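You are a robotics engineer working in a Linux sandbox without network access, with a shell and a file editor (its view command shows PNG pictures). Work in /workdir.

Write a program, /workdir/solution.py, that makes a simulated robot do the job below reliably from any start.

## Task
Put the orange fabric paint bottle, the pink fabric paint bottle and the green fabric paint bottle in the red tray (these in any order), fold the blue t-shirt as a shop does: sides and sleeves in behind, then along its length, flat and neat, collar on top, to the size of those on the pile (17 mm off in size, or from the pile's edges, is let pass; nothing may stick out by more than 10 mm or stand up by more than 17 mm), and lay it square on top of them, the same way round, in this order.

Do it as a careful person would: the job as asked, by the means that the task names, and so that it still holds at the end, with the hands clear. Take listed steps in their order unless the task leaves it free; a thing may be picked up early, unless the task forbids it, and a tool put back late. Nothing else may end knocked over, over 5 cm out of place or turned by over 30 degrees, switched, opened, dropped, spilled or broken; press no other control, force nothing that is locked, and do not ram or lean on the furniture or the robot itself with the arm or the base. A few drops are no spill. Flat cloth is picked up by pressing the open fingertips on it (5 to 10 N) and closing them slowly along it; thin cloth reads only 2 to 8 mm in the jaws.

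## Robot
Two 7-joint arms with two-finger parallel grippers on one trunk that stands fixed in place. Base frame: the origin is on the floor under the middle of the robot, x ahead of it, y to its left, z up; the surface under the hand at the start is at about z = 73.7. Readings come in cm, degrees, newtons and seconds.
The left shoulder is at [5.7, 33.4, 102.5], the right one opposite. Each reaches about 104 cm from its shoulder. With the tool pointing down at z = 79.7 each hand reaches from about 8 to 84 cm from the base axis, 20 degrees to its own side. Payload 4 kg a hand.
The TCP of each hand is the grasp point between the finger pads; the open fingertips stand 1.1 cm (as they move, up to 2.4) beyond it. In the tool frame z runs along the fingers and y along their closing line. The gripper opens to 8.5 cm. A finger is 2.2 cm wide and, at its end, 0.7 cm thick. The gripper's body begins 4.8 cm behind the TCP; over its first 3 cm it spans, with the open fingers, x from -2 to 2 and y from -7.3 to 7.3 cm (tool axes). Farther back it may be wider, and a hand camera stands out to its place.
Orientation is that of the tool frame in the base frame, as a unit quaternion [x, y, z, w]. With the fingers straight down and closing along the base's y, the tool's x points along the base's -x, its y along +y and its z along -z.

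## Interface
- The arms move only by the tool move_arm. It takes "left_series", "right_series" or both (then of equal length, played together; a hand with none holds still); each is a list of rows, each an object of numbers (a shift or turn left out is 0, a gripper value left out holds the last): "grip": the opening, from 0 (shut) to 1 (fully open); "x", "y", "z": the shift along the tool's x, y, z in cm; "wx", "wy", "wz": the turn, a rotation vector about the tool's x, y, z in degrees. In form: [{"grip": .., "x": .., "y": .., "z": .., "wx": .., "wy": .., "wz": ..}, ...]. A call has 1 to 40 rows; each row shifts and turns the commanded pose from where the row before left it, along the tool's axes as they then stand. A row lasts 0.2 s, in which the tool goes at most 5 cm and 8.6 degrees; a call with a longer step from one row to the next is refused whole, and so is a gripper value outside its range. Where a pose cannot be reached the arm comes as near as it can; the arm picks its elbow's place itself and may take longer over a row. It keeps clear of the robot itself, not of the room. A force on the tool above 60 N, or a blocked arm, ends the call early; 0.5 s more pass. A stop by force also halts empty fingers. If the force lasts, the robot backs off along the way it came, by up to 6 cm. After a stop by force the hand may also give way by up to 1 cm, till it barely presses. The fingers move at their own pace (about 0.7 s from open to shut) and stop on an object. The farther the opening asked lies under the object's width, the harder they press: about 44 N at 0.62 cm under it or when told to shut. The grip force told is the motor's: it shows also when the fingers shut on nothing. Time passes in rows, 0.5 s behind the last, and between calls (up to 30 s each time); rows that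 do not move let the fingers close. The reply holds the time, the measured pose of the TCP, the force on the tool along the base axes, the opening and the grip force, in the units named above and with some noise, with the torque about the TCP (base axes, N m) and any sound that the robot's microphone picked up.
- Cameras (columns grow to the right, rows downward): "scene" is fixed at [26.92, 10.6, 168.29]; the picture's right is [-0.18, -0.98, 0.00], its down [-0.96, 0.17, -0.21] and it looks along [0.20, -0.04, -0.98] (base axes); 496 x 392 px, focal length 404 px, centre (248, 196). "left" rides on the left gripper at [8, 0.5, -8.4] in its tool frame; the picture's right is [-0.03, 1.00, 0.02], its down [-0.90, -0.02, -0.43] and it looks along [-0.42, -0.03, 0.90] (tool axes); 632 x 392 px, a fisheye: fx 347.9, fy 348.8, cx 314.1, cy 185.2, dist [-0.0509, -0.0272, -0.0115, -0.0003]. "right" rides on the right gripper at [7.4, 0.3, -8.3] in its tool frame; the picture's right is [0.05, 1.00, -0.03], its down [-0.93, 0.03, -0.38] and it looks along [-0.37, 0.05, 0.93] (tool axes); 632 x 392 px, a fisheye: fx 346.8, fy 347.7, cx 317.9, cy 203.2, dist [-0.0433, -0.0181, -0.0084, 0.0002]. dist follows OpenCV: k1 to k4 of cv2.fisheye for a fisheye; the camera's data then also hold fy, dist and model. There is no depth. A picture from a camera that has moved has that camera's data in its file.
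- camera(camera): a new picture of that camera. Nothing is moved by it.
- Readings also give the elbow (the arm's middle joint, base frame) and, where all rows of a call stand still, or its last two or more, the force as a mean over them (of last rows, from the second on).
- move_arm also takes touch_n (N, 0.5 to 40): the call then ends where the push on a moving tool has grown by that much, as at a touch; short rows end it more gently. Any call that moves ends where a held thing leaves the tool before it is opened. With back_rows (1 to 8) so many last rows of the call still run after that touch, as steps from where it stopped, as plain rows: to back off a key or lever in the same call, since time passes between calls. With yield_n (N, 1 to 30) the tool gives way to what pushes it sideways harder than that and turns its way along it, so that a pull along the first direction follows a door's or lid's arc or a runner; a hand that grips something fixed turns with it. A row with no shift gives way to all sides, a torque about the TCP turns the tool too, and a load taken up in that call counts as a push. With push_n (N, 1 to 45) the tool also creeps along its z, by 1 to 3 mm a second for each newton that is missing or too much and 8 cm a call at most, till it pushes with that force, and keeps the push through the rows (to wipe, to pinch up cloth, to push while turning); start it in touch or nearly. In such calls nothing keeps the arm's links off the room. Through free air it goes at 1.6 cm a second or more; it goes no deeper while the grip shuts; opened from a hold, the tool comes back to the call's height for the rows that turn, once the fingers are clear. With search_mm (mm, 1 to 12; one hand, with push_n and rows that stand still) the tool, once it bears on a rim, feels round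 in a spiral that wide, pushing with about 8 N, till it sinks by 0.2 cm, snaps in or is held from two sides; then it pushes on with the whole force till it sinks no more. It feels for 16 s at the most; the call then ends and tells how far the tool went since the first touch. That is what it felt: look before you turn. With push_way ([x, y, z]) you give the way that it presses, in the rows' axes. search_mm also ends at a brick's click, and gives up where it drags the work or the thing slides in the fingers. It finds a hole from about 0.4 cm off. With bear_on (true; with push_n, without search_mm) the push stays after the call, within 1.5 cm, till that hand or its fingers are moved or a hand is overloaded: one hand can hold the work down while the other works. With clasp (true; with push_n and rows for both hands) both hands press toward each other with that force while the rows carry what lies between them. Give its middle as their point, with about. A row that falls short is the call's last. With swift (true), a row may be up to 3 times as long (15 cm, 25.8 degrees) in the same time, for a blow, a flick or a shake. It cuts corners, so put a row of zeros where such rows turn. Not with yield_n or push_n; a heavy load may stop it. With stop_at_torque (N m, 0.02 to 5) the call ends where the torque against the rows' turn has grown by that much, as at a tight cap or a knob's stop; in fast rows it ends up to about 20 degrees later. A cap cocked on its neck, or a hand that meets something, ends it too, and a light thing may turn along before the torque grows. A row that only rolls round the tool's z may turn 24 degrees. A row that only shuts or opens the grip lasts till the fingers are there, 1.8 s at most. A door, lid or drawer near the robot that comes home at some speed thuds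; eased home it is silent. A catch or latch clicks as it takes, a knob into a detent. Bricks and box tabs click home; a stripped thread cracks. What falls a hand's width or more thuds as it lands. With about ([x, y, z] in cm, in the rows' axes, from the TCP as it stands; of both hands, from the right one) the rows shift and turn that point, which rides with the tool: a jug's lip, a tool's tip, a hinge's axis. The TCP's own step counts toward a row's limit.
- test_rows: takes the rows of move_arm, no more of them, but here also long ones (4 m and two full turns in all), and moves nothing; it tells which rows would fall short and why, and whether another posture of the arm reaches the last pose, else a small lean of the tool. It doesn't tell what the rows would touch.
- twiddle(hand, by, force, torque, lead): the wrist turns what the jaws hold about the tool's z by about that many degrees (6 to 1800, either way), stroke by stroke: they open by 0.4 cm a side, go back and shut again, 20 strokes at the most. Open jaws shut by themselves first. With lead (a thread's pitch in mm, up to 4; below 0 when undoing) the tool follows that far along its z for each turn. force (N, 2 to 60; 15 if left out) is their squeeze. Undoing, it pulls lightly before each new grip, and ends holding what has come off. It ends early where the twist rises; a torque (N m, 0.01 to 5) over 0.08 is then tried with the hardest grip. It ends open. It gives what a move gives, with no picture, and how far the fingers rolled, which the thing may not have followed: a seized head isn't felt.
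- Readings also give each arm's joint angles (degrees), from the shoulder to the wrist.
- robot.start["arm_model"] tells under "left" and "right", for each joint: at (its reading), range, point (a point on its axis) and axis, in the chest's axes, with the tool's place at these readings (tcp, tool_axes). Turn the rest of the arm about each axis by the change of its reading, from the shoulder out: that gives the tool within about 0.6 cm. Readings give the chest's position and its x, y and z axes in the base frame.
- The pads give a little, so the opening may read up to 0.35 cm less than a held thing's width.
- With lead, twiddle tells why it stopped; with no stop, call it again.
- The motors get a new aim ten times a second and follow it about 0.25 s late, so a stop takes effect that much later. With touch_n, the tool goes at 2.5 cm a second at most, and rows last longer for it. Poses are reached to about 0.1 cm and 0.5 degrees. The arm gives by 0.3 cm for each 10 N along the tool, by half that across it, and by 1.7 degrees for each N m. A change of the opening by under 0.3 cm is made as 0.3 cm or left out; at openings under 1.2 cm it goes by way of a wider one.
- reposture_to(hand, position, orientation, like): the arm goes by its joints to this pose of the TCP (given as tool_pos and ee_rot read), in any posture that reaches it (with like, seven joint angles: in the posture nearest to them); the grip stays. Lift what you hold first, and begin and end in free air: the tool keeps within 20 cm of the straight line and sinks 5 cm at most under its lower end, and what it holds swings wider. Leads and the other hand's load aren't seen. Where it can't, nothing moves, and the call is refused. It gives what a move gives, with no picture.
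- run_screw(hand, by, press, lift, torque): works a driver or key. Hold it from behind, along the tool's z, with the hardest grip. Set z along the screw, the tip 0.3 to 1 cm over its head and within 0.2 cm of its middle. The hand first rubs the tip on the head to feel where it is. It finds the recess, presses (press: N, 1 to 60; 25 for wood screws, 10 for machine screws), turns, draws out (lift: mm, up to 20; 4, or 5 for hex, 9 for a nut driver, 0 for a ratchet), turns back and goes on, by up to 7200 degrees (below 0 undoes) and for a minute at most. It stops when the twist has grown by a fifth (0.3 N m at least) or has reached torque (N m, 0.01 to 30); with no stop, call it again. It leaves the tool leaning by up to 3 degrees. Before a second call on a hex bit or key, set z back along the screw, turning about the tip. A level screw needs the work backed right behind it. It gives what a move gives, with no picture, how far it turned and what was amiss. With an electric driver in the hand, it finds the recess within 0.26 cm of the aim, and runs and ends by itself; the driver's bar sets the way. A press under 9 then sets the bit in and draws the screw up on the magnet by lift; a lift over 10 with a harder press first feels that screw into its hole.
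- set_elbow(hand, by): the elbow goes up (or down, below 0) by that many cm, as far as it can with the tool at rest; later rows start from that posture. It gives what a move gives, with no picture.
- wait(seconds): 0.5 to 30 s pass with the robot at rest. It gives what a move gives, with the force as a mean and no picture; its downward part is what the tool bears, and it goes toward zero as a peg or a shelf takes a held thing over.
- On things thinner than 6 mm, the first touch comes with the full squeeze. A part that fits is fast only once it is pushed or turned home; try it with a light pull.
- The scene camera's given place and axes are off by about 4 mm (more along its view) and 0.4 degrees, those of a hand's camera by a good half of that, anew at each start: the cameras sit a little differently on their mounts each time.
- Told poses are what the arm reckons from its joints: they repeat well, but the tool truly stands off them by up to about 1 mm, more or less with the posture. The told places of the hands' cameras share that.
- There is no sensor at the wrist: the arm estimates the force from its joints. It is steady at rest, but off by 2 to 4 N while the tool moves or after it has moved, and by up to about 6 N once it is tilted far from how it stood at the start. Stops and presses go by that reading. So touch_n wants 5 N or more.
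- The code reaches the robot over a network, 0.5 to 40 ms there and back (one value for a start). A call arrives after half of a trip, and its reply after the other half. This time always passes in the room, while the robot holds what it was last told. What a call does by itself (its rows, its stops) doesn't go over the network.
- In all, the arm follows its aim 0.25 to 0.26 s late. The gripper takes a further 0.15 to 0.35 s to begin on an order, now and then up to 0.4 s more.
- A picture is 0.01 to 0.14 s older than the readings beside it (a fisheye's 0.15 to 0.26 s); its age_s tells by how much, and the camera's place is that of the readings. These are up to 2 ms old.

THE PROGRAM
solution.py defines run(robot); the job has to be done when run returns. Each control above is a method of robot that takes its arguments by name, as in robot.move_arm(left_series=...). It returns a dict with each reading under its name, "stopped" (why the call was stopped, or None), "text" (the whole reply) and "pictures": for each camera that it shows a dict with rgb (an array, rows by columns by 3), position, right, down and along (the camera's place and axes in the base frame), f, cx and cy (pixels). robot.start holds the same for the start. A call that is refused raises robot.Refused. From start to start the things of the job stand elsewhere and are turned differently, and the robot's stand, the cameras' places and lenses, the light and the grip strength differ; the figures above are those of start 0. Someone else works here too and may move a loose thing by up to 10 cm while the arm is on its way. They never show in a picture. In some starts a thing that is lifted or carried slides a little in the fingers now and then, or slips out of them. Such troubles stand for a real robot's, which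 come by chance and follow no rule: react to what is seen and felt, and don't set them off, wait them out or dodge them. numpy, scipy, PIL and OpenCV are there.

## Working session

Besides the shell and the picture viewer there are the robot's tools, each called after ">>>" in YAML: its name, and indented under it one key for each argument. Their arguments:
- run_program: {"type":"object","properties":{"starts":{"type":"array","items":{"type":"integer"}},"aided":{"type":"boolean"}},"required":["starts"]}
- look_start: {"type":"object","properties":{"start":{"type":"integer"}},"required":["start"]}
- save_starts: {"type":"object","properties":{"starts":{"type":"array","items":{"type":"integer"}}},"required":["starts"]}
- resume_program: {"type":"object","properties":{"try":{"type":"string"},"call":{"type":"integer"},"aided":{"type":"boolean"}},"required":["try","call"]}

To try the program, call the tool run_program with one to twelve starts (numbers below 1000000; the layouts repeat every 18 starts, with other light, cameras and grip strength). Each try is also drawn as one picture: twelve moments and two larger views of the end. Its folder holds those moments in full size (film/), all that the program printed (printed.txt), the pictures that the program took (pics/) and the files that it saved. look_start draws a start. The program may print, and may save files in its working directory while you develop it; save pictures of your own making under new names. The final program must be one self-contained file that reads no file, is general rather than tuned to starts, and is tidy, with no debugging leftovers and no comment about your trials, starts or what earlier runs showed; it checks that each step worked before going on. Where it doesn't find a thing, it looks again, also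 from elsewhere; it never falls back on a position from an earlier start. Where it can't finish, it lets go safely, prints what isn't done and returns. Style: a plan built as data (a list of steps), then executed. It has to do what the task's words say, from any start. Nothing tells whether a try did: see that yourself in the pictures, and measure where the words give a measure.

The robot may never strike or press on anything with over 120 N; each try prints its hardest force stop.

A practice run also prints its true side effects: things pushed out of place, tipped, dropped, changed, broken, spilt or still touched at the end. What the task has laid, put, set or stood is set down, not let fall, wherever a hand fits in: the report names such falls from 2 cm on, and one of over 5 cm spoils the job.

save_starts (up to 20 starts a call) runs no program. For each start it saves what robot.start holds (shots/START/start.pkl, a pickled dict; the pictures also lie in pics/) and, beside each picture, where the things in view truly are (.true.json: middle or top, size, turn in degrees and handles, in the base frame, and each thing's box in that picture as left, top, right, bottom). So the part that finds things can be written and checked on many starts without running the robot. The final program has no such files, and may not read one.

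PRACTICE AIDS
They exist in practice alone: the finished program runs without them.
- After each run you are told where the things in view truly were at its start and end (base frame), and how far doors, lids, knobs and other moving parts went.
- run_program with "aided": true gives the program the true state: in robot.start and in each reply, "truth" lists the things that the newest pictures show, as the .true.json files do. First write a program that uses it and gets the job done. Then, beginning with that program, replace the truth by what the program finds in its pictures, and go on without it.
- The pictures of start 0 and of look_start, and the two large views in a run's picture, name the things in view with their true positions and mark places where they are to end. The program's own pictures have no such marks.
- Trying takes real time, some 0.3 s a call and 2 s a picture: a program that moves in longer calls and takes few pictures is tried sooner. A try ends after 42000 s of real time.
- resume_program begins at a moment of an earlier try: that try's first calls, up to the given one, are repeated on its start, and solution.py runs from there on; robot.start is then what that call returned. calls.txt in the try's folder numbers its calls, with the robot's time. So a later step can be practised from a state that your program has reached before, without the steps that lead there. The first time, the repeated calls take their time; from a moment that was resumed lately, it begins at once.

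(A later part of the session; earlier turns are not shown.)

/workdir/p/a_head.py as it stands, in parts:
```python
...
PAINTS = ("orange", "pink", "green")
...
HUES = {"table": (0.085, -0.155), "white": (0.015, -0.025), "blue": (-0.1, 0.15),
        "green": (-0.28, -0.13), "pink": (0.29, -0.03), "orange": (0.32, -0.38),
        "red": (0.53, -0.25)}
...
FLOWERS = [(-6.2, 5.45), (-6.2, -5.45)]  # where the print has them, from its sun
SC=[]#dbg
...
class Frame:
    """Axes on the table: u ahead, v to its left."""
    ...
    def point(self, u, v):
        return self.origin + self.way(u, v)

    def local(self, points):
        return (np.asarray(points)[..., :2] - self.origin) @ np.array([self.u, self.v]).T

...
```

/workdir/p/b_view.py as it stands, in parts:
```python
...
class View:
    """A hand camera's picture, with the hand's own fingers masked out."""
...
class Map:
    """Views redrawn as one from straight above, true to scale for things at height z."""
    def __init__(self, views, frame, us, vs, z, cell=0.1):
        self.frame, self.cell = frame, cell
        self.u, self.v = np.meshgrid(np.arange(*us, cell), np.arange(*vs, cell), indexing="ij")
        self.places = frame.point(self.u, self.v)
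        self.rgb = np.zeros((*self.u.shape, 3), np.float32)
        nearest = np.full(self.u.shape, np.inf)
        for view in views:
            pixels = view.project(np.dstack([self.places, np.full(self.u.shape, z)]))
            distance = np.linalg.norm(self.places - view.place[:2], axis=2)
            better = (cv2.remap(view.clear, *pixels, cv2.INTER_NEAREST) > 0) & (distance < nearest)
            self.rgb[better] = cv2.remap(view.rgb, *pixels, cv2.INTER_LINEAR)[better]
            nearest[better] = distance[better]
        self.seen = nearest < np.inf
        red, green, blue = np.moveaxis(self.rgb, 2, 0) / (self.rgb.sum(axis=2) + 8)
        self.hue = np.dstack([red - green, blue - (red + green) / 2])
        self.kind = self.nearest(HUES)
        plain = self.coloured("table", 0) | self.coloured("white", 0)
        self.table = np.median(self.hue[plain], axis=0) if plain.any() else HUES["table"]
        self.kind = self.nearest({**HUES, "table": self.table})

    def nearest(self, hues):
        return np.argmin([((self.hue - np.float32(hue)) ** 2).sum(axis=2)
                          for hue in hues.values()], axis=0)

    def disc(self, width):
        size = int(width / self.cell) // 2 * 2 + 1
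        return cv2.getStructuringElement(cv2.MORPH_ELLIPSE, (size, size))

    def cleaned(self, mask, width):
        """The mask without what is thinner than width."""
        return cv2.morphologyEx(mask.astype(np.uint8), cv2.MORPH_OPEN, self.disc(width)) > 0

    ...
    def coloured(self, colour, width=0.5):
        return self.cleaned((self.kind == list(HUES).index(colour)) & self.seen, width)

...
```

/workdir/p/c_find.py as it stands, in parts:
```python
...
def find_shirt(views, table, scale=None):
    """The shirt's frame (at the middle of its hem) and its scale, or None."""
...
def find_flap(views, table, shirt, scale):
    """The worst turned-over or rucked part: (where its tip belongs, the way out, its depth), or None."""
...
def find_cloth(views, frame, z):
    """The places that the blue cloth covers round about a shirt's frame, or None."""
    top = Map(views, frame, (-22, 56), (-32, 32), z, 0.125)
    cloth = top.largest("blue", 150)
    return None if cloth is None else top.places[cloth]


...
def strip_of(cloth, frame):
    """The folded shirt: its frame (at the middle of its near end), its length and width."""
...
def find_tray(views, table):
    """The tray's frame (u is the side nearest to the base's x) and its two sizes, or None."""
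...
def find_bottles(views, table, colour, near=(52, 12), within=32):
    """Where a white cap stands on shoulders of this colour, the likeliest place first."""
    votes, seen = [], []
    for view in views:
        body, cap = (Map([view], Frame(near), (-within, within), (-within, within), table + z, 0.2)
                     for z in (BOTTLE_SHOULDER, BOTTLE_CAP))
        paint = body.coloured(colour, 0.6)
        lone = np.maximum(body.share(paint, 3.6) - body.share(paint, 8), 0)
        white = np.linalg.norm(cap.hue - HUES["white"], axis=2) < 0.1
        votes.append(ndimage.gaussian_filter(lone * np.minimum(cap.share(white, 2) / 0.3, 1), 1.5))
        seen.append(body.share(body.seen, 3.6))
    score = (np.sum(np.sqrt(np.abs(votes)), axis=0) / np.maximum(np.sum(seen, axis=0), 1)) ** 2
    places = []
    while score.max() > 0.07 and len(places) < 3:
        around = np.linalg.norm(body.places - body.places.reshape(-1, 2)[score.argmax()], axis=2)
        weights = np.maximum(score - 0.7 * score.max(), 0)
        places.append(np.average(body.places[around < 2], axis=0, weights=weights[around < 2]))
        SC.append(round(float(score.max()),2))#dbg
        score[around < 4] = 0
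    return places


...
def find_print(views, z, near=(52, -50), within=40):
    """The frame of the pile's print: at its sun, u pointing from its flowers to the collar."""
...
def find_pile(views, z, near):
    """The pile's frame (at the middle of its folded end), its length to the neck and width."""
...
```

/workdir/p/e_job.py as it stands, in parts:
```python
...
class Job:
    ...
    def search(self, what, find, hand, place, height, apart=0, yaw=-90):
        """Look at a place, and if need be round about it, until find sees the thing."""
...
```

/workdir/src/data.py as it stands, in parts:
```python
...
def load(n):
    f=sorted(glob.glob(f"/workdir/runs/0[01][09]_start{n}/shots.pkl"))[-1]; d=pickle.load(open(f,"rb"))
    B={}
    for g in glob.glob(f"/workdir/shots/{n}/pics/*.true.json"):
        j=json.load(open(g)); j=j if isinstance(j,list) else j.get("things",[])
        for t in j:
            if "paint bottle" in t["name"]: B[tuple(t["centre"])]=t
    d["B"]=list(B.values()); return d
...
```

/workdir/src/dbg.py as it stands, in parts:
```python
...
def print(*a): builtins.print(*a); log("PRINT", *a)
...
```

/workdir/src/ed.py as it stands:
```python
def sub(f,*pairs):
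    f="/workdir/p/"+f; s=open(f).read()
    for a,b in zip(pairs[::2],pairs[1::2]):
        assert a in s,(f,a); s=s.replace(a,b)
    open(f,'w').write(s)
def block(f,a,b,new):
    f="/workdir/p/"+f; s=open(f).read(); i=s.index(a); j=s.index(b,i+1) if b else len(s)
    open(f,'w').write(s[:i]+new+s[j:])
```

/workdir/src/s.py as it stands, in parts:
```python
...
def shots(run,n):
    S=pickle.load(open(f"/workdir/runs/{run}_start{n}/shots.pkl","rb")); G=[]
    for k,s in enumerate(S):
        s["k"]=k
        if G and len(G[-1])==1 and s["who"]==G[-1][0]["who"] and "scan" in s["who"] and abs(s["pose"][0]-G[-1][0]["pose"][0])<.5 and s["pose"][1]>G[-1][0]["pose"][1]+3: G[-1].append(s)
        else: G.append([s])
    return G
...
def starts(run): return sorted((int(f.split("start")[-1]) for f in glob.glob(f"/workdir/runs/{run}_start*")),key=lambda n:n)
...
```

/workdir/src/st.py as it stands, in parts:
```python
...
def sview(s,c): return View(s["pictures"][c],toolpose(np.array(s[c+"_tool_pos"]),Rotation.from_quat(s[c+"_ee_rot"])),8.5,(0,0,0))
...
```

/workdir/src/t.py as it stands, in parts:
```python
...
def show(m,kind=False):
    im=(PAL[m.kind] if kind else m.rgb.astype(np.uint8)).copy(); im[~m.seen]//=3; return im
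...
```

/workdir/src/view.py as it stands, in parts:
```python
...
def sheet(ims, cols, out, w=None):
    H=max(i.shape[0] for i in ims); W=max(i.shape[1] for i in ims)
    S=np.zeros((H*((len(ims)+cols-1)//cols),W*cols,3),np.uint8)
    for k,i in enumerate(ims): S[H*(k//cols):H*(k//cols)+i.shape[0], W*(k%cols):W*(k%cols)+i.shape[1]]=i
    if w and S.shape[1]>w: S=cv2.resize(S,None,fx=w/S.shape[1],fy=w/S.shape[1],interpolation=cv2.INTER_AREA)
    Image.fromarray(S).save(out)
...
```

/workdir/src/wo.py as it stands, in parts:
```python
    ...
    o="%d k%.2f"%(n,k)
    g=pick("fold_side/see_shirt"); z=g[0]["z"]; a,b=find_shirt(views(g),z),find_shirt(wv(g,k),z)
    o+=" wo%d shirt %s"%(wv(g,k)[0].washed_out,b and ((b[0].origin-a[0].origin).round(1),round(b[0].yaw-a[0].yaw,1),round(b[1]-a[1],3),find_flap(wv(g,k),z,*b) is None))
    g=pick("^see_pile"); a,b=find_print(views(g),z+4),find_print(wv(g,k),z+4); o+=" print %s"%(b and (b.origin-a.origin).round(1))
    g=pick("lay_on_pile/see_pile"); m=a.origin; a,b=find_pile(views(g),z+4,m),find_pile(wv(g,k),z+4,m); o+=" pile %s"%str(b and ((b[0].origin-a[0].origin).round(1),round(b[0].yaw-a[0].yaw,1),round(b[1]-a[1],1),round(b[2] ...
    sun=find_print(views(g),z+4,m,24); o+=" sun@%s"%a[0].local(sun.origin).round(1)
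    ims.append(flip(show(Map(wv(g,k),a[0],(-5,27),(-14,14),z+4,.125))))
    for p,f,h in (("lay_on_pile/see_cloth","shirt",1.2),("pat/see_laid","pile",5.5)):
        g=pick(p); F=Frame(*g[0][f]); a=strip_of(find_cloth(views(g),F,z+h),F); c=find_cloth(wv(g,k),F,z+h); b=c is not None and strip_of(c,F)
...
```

View /workdir/v/a.png

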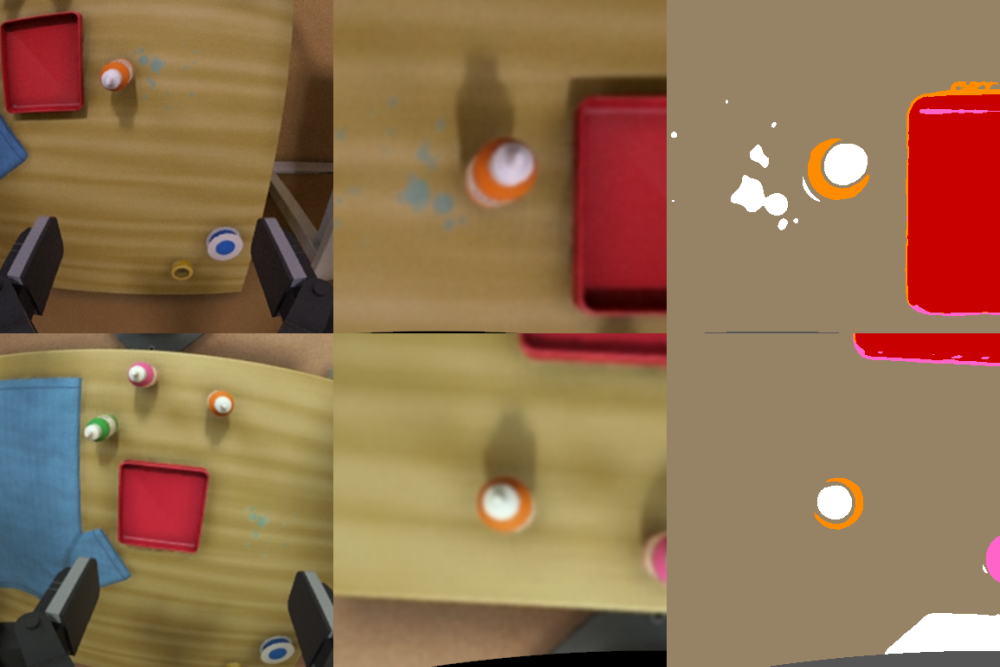

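```bash
cd /workdir/src && cat > bs.py <<'EOF'
from st import *
def degrade(s,cast,blur):
    a=cv2.imdecode(s["pic"]["rgb"],1).astype(np.float32)*np.float32(cast)
    if blur: a=cv2.GaussianBlur(a,(0,0),blur)
    return View({**s["pic"],"rgb":np.clip(a,0,255)},s["pose"],s["op"],(0,0,0))
CASES=[((1,1,1),0),((1,1,1),1.0),((1.1,.95,1),.5),((.92,1.05,1),.5),((1,1,.85),.5),((1,1,1.15),.5),((1.25,1.25,1.25),0)]
def job(a):
    run,n=a; out=[]
    for g in shots(run,n):
        if not re.search("see_tray/search|hover",g[0]["who"]): continue
        B=[t for s in g for t in s["truth"] or [] if "paint bottle" in t["name"] and t["tilt"]<20]
        if not B: continue
        z=g[0]["z"]; base={}
        hov="hover" in g[0]["who"]
        for k,(cast,blur) in enumerate(CASES):
            V=[degrade(s,cast,blur) for s in g]
            if not hov and find_tray(V,z) is None: out.append((k,n,g[0]["k"],"tray",0,0,hov))
            for c in PAINTS:
                SC.clear(); P=find_bottles(V,z,c,*((g[0]["pose"][:2],14) if hov else ()))
                if k==0: base[c]=next((p for p in P if any(np.linalg.norm(p-b["centre"][:2])<1.5 for b in B)),None)
                if hov and (base[c] is None or np.linalg.norm(base[c]-g[0]["pose"][:2])>2): continue
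                ok=[base[c] is not None and np.linalg.norm(p-base[c])<1.2 for p in P]
                out.append((k,n,g[0]["k"],c,max([s for s,o in zip(SC,ok) if o]+[0]),max([s for s,o in zip(SC,ok) if not o]+[0]),hov))
    return out
if __name__=="__main__":
    for n in (1033,2078):
        s=pickle.load(open(f"/workdir/shots/{n}/start.pkl","rb")); SC.clear(); print(n,np.round(find_bottles([sview(s,"left")],74.9,"orange"),1).tolist(),SC)
    R=sum(Pool(8).map(job,[(r,n) for r in sys.argv[1:] for n in starts(r)]),[])
    for k in range(len(CASES)):
        for hov in (False,True):
            Q=[r for r in R if r[0]==k and r[6]==hov]
            print(CASES[k],"hover" if hov else "scan",len(Q),{c:min(r[4] for r in Q if r[3]==c) for c in PAINTS},"false max",max(r[5] for r in Q),"bad",[r[1:6] for r in Q if r[5]>=r[4]][:5])
EOF
nproc; time OMP_NUM_THREADS=1 python3 bs.py 022
```

```text
2
1033 [[64.0, 43.4], [44.2, 20.3]] [0.34, 0.24]
2078 [] []
((1, 1, 1), 0) scan 219 {'orange': 0.14, 'pink': 0.21, 'green': 0.1} false max 0.1 bad []
((1, 1, 1), 0) hover 37 {'orange': 0.29, 'pink': 0.21, 'green': 0.26} false max 0.21 bad []
((1, 1, 1), 1.0) scan 219 {'orange': 0.08, 'pink': 0.22, 'green': 0} false max 0.09 bad [(1034, 3, 'green', 0, 0)]
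((1, 1, 1), 1.0) hover 37 {'orange': 0.29, 'pink': 0.22, 'green': 0.26} false max 0.22 bad []
((1.1, 0.95, 1), 0.5) scan 219 {'orange': 0.13, 'pink': 0.14, 'green': 0} false max 0.11 bad [(1010, 3, 'green', 0, 0), (1034, 3, 'green', 0, 0), (1035, 3, 'green', 0, 0)]
((1.1, 0.95, 1), 0.5) hover 37 {'orange': 0.18, 'pink': 0.13, 'green': 0.22} false max 0.24 bad []
((0.92, 1.05, 1), 0.5) scan 219 {'orange': 0, 'pink': 0, 'green': 0.16} false max 0.22 bad [(1031, 14, 'pink', 0, 0.22), (1031, 17, 'pink', 0, 0.21), (1031, 21, 'pink', 0, 0.21), (1039, 3, 'orange', 0, 0)]
((0.92, 1.05, 1), 0.5) hover 37 {'orange': 0.3, 'pink': 0.31, 'green': 0.27} false max 0.18 bad []
((1, 1, 0.85), 0.5) scan 219 {'orange': 0.16, 'pink': 0.12, 'green': 0.12} false max 0 bad []
((1, 1, 0.85), 0.5) hover 37 {'orange': 0.29, 'pink': 0.14, 'green': 0.25} false max 0.21 bad []
((1, 1, 1.15), 0.5) scan 219 {'orange': 0, 'pink': 0.2, 'green': 0} false max 0.19 bad [(1034, 3, 'green', 0, 0), (1039, 3, 'orange', 0, 0)]
((1, 1, 1.15), 0.5) hover 37 {'orange': 0.28, 'pink': 0.32, 'green': 0.25} false max 0.22 bad []
((1.25, 1.25, 1.25), 0) scan 219 {'orange': 0.13, 'pink': 0.18, 'green': 0.1} false max 0.08 bad []
((1.25, 1.25, 1.25), 0) hover 37 {'orange': 0.27, 'pink': 0.21, 'green': 0.24} false max 0.22 bad []
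real	4m31.436s
user	8m23.849s
sys	0m19.091s
```

```bash
cd /workdir/src && python3 - <<'EOF'
from bs import *
g=[g for g in shots("022",1031) if g[0]["k"]==21][0]; z=g[0]["z"]; ims=[]
for cast,blur in (((1,1,1),0),((.92,1.05,1),.5)):
    V=[degrade(s,cast,blur) for s in g]; tr=find_tray(V,z)[0]; SC.clear(); print(np.round(tr.local(find_bottles(V,z,"pink")),1).tolist(),SC)
    for v in V:
        m=Map([v],tr,(-10,10),(-10,10),z+4.3,.06); ims+=[flip(show(m)),flip(show(m,True))]
        r=m.coloured("red")|m.coloured("pink"); print(np.percentile(m.hue[r],[10,50,90],axis=0).round(2).tolist())
sheet(ims,4,"/workdir/v/a.png",1200)
EOF
```

```text
[[-4.4, 3.0]] [0.28]
[[0.39, -0.22], [0.43, -0.19], [0.49, -0.17]]
[[0.38, -0.22], [0.44, -0.19], [0.49, -0.16]]
[[-4.9, 5.3], [1.2, 6.1], [-2.7, -3.7]] [0.21, 0.16, 0.12]
[[0.32, -0.2], [0.39, -0.18], [0.45, -0.14]]
[[0.31, -0.21], [0.4, -0.18], [0.45, -0.14]]
```

View /workdir/v/a.png

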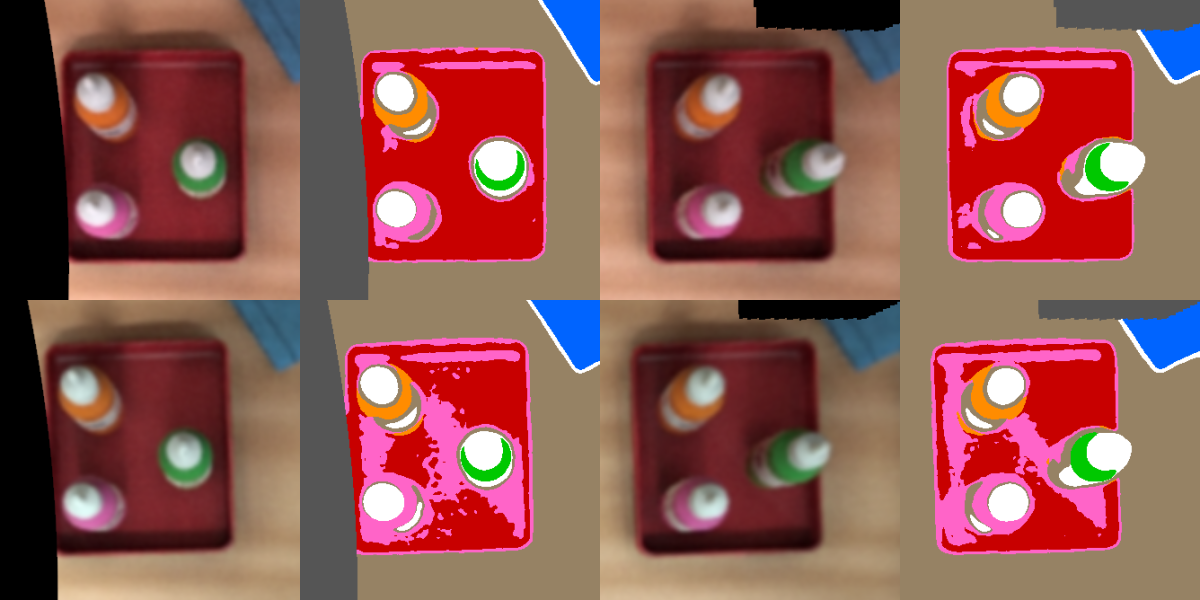

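```bash
cd /workdir/src && cat > /tmp/e2.py <<'EOF'
from ed import *
sub("b_view.py",'''        plain = self.coloured("table", 0) | self.coloured("white", 0)
        self.table = np.median(self.hue[plain], axis=0) if plain.any() else HUES["table"]
        self.kind = self.nearest({**HUES, "table": self.table})
''','''        grounds = {"table": self.coloured("table", 0) | self.coloured("white", 0),
                   "red": self.coloured("red", 0)}
        measured = {name: np.median(self.hue[mask], axis=0) for name, mask in grounds.items()
                    if mask.sum() * cell ** 2 > 40}
        self.kind = self.nearest({**HUES, **measured})
''')
sub("c_find.py","paint = body.coloured(colour, 0.6)","paint = body.coloured(colour, 0)")
EOF
PYTHONPATH=. python3 /tmp/e2.py; sed -i 's/Pool(8)/Pool(2)/' bs.py st.py; time OMP_NUM_THREADS=1 python3 bs.py 022
```

```text
1033 [[64.0, 43.4], [44.2, 20.3]] [0.35, 0.24]
2078 [[37.0, 18.3]] [0.14]
((1, 1, 1), 0) scan 219 {'orange': 0.21, 'pink': 0.24, 'green': 0.19} false max 0.08 bad []
((1, 1, 1), 0) hover 37 {'orange': 0.28, 'pink': 0.25, 'green': 0.27} false max 0.21 bad []
((1, 1, 1), 1.0) scan 219 {'orange': 0.17, 'pink': 0.23, 'green': 0.15} false max 0.07 bad []
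((1, 1, 1), 1.0) hover 37 {'orange': 0.29, 'pink': 0.26, 'green': 0.27} false max 0.21 bad []
((1.1, 0.95, 1), 0.5) scan 219 {'orange': 0.2, 'pink': 0.25, 'green': 0.12} false max 0.11 bad []
((1.1, 0.95, 1), 0.5) hover 37 {'orange': 0.23, 'pink': 0.17, 'green': 0.24} false max 0.23 bad []
((0.92, 1.05, 1), 0.5) scan 219 {'orange': 0.17, 'pink': 0.18, 'green': 0.23} false max 0.1 bad []
((0.92, 1.05, 1), 0.5) hover 37 {'orange': 0.31, 'pink': 0.3, 'green': 0.28} false max 0.17 bad []
((1, 1, 0.85), 0.5) scan 219 {'orange': 0.2, 'pink': 0.21, 'green': 0.2} false max 0 bad []
((1, 1, 0.85), 0.5) hover 37 {'orange': 0.28, 'pink': 0.18, 'green': 0.27} false max 0.21 bad []
((1, 1, 1.15), 0.5) scan 219 {'orange': 0.18, 'pink': 0.21, 'green': 0.15} false max 0.16 bad []
((1, 1, 1.15), 0.5) hover 37 {'orange': 0.28, 'pink': 0.32, 'green': 0.26} false max 0.21 bad []
((1.25, 1.25, 1.25), 0) scan 219 {'orange': 0.14, 'pink': 0.2, 'green': 0.19} false max 0.07 bad []
((1.25, 1.25, 1.25), 0) hover 37 {'orange': 0.26, 'pink': 0.25, 'green': 0.26} false max 0.21 bad []
real	4m23.693s
user	8m11.212s
sys	0m16.447s
```

```bash
cd /workdir && grep -h -A1 "SHOT.*hover" runs/02[02]_*/log.txt | grep FOUND | awk 'NF>7' | grep '\] \[' | head; grep -l "SHOT.*hover" runs/022_*/log.txt | while read f; do grep -A1 "SHOT.*hover" $f | grep -B1 '\] \[' | head -2 | sed "s|^|${f:5:14} |"; done
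```

```text
  FOUND find_bottles orange ([44.53 20.51] [49.59 12.33]) 0.37 0.19
  FOUND find_bottles orange ([44.76 20.51] [49.95 12.32]) 0.38 0.21
022_start1033/ SHOT 5 stow/fetch/hover left 
022_start1033/   FOUND find_bottles orange ([44.76 20.51] [49.95 12.32]) 0.38 0.21
```

```bash
cd /workdir/src && cat > rs.py <<'EOF'
from bs import *
def dv(g,c,b): 
    V=[degrade(s,c,b) for s in g]; return V
def job(a):
    run,n=a; G=shots(run,n); pick=lambda p,i=0:[g for g in G if re.search(p,g[0]["who"])][i]; out=[]; base=None
    for cast,blur in CASES:
        g=pick("fold_side/see_shirt"); z=g[0]["z"]; V=dv(g,cast,blur); r={}
        a=find_shirt(V,z); r["shirt"]=a and [*a[0].origin,a[0].yaw/4,a[1]*40]; f=a and find_flap(V,z,*a); r["flap"]=[0 if f is None else f[2]]
        a=find_print(dv(pick("^see_pile"),cast,blur),z+4); r["print"]=a and [*a.origin]
        g=pick("lay_on_pile/see_pile"); a=find_pile(dv(g,cast,blur),z+4,Frame(*g[0]["pile"]).point(10,0)); r["pile"]=a and [*a[0].origin,a[0].yaw/6,a[1],a[2]]
        for p,f,h in (("lay_on_pile/see_cloth","shirt",1.2),("pat/see_laid","pile",5.5)):
            g=pick(p); F=Frame(*g[0][f]); a=strip_of(find_cloth(dv(g,cast,blur),F,z+h),F); r[p[:3]]=[*a[0].origin,a[0].yaw/6,a[1],a[2]]
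        base=base or r
        for k in r:
            if r[k] is None or base[k] is None or abs(np.subtract(r[k],base[k])).max()>.35: out.append((cast,k,r[k] and base[k] and np.subtract(r[k],base[k]).round(1).tolist()))
    return n,out
if __name__=="__main__":
    for r in Pool(2).map(job,[(r,n) for r in sys.argv[1:] for n in starts(r)]): print(*r)
EOF
time OMP_NUM_THREADS=1 python3 rs.py 022
```

```text
14 []
1009 []
1010 []
1012 [((1, 1, 0.85), 'pat', [0.1, 0.0, -0.0, -0.5, -0.4])]
1024 [((1, 1, 0.85), 'pat', [0.0, 0.1, -0.1, -0.1, -0.4])]
1031 []
1032 []
1033 []
1034 [((1, 1, 0.85), 'print', None), ((1, 1, 0.85), 'pile', None)]
1035 []
1036 []
1039 []
real	0m57.953s
user	1m48.037s
sys	0m4.335s
```

```bash
cd /workdir/src && cat > /tmp/q.py <<'EOF'
from rs import *
for run in ("022","020"):
  for n in starts(run):
    G=shots(run,n); g=[g for g in G if re.search("^see_pile",g[0]["who"])][1]; z=g[0]["z"]; o=""
    sun=find_print(dv(g,(1,1,1),0),z+4)
    for cast,blur in (CASES[0],CASES[4]):
        top=Map(dv(g,cast,blur),sun,(-20,20),(-20,20),z+4,.2)
        w=cv2.morphologyEx(ndimage.gaussian_filter(top.hue[...,0],1.5),cv2.MORPH_TOPHAT,top.disc(7))
        sp=top.cleaned((w>.11)&top.seen,1.2)
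        for p in [(0,0)]+FLOWERS:
            d=np.hypot(top.u-p[0],top.v-p[1]); m=sp&(d<3.4); h=np.median(top.hue[d<1.3],axis=0)
            o+=" | w%.2f a%.0f r%.2f"%(np.median(w[d<1]),m.sum()*.04,h[1]/h[0])
    print(n,o)
EOF
PYTHONPATH=. python3 /tmp/q.py
```

```text
Traceback (most recent call last):
  File "/tmp/q.py", line 1, in <module>
    from rs import *
  File "/workdir/src/rs.py", line 1, in <module>
    from bs import *
  File "/workdir/src/bs.py", line 1, in <module>
    from st import *
  File "/workdir/src/st.py", line 1, in <module>
    from s import *
  File "/workdir/src/s.py", line 2, in <module>
    from t import *
  File "/workdir/src/t.py", line 1, in <module>
    from data import *
  File "/workdir/src/data.py", line 1, in <module>
    from view import *
  File "/workdir/src/view.py", line 1, in <module>
    import sys, pickle, numpy as np, cv2, glob
ModuleNotFoundError: No module named 'cv2'
```

```bash
cd /workdir/src && cp /tmp/q.py q1.py && python3 q1.py
```

```text
14  | w0.25 a16 r-0.93 | w0.23 a6 r-0.29 | w0.21 a6 r-0.23 | w0.26 a16 r-1.02 | w0.24 a6 r-0.45 | w0.22 a6 r-0.43
1009  | w0.26 a16 r-0.91 | w0.21 a5 r-0.13 | w0.21 a6 r-0.20 | w0.27 a16 r-0.99 | w0.22 a5 r-0.35 | w0.22 a6 r-0.39
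1010  | w0.29 a16 r-1.02 | w0.23 a6 r-0.15 | w0.26 a7 r-0.27 | w0.29 a17 r-1.07 | w0.24 a6 r-0.35 | w0.27 a7 r-0.43
1012  | w0.24 a15 r-0.90 | w0.19 a5 r-0.22 | w0.22 a6 r-0.28 | w0.24 a15 r-0.99 | w0.20 a5 r-0.42 | w0.22 a6 r-0.45
1024  | w0.27 a16 r-1.02 | w0.22 a6 r-0.26 | w0.24 a6 r-0.34 | w0.27 a16 r-1.08 | w0.23 a6 r-0.44 | w0.25 a7 r-0.48
1031  | w0.28 a16 r-1.02 | w0.23 a6 r-0.25 | w0.23 a6 r-0.25 | w0.28 a17 r-1.07 | w0.24 a6 r-0.42 | w0.24 a7 r-0.42
1032  | w0.26 a16 r-0.90 | w0.24 a7 r-0.17 | w0.22 a6 r-0.13 | w0.27 a16 r-0.98 | w0.25 a7 r-0.35 | w0.23 a6 r-0.33
1033  | w0.27 a16 r-1.00 | w0.22 a6 r-0.11 | w0.22 a6 r-0.12 | w0.28 a16 r-1.07 | w0.23 a6 r-0.34 | w0.23 a6 r-0.34
1034  | w0.28 a16 r-1.28 | w0.23 a6 r-0.40 | w0.26 a7 r-0.43 | w0.28 a16 r-1.32 | w0.24 a6 r-0.59 | w0.26 a7 r-0.58
1035  | w0.29 a17 r-0.89 | w0.24 a6 r-0.14 | w0.23 a6 r-0.06 | w0.30 a17 r-0.96 | w0.25 a6 r-0.32 | w0.24 a6 r-0.27
1036  | w0.29 a16 r-0.80 | w0.23 a6 r-0.10 | w0.24 a6 r-0.15 | w0.30 a17 r-0.87 | w0.24 a6 r-0.30 | w0.25 a7 r-0.32
1039  | w0.26 a15 r-0.98 | w0.21 a6 r-0.15 | w0.24 a7 r-0.29 | w0.26 a16 r-1.07 | w0.22 a6 r-0.37 | w0.24 a7 r-0.45
1008  | w0.25 a15 r-0.94 | w0.21 a6 r-0.18 | w0.21 a5 r-0.22 | w0.25 a15 r-1.03 | w0.21 a6 r-0.40 | w0.22 a6 r-0.43
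1009  | w0.26 a16 r-0.91 | w0.21 a5 r-0.14 | w0.22 a6 r-0.19 | w0.27 a16 r-0.98 | w0.22 a5 r-0.35 | w0.22 a6 r-0.38
1010  | w0.29 a17 r-1.03 | w0.23 a6 r-0.15 | w0.25 a7 r-0.26 | w0.29 a17 r-1.08 | w0.24 a6 r-0.36 | w0.26 a7 r-0.42
1011  | w0.23 a14 r-1.10 | w0.19 a5 r-0.28 | w0.20 a5 r-0.28 | w0.23 a15 r-1.19 | w0.20 a6 r-0.49 | w0.21 a6 r-0.49
1012  | w0.23 a15 r-0.90 | w0.19 a5 r-0.21 | w0.21 a6 r-0.27 | w0.24 a15 r-0.99 | w0.20 a5 r-0.41 | w0.22 a6 r-0.45
1015  | w0.29 a17 r-1.01 | w0.23 a6 r-0.15 | w0.23 a6 r-0.17 | w0.30 a17 r-1.07 | w0.24 a6 r-0.35 | w0.24 a7 r-0.36
1019  | w0.23 a15 r-0.87 | w0.19 a5 r-0.05 | w0.21 a6 r-0.17 | w0.23 a15 r-0.97 | w0.19 a5 r-0.28 | w0.21 a6 r-0.36
1020  | w0.29 a16 r-1.15 | w0.24 a6 r-0.27 | w0.25 a7 r-0.33 | w0.29 a16 r-1.19 | w0.25 a6 r-0.44 | w0.26 a7 r-0.48
1021  | w0.29 a16 r-0.93 | w0.24 a6 r-0.30 | w0.25 a7 r-0.34 | w0.29 a17 r-0.97 | w0.25 a6 r-0.44 | w0.26 a7 r-0.45
1022  | w0.26 a16 r-1.08 | w0.24 a6 r-0.30 | w0.22 a6 r-0.24 | w0.27 a16 r-1.16 | w0.25 a6 r-0.48 | w0.23 a6 r-0.45
1023  | w0.27 a16 r-0.88 | w0.22 a6 r-0.21 | w0.22 a6 r-0.24 | w0.28 a16 r-0.97 | w0.23 a6 r-0.41 | w0.23 a6 r-0.43
1025  | w0.30 a17 r-1.11 | w0.24 a6 r-0.33 | w0.25 a7 r-0.40 | w0.30 a17 r-1.15 | w0.25 a6 r-0.50 | w0.26 a7 r-0.54
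```

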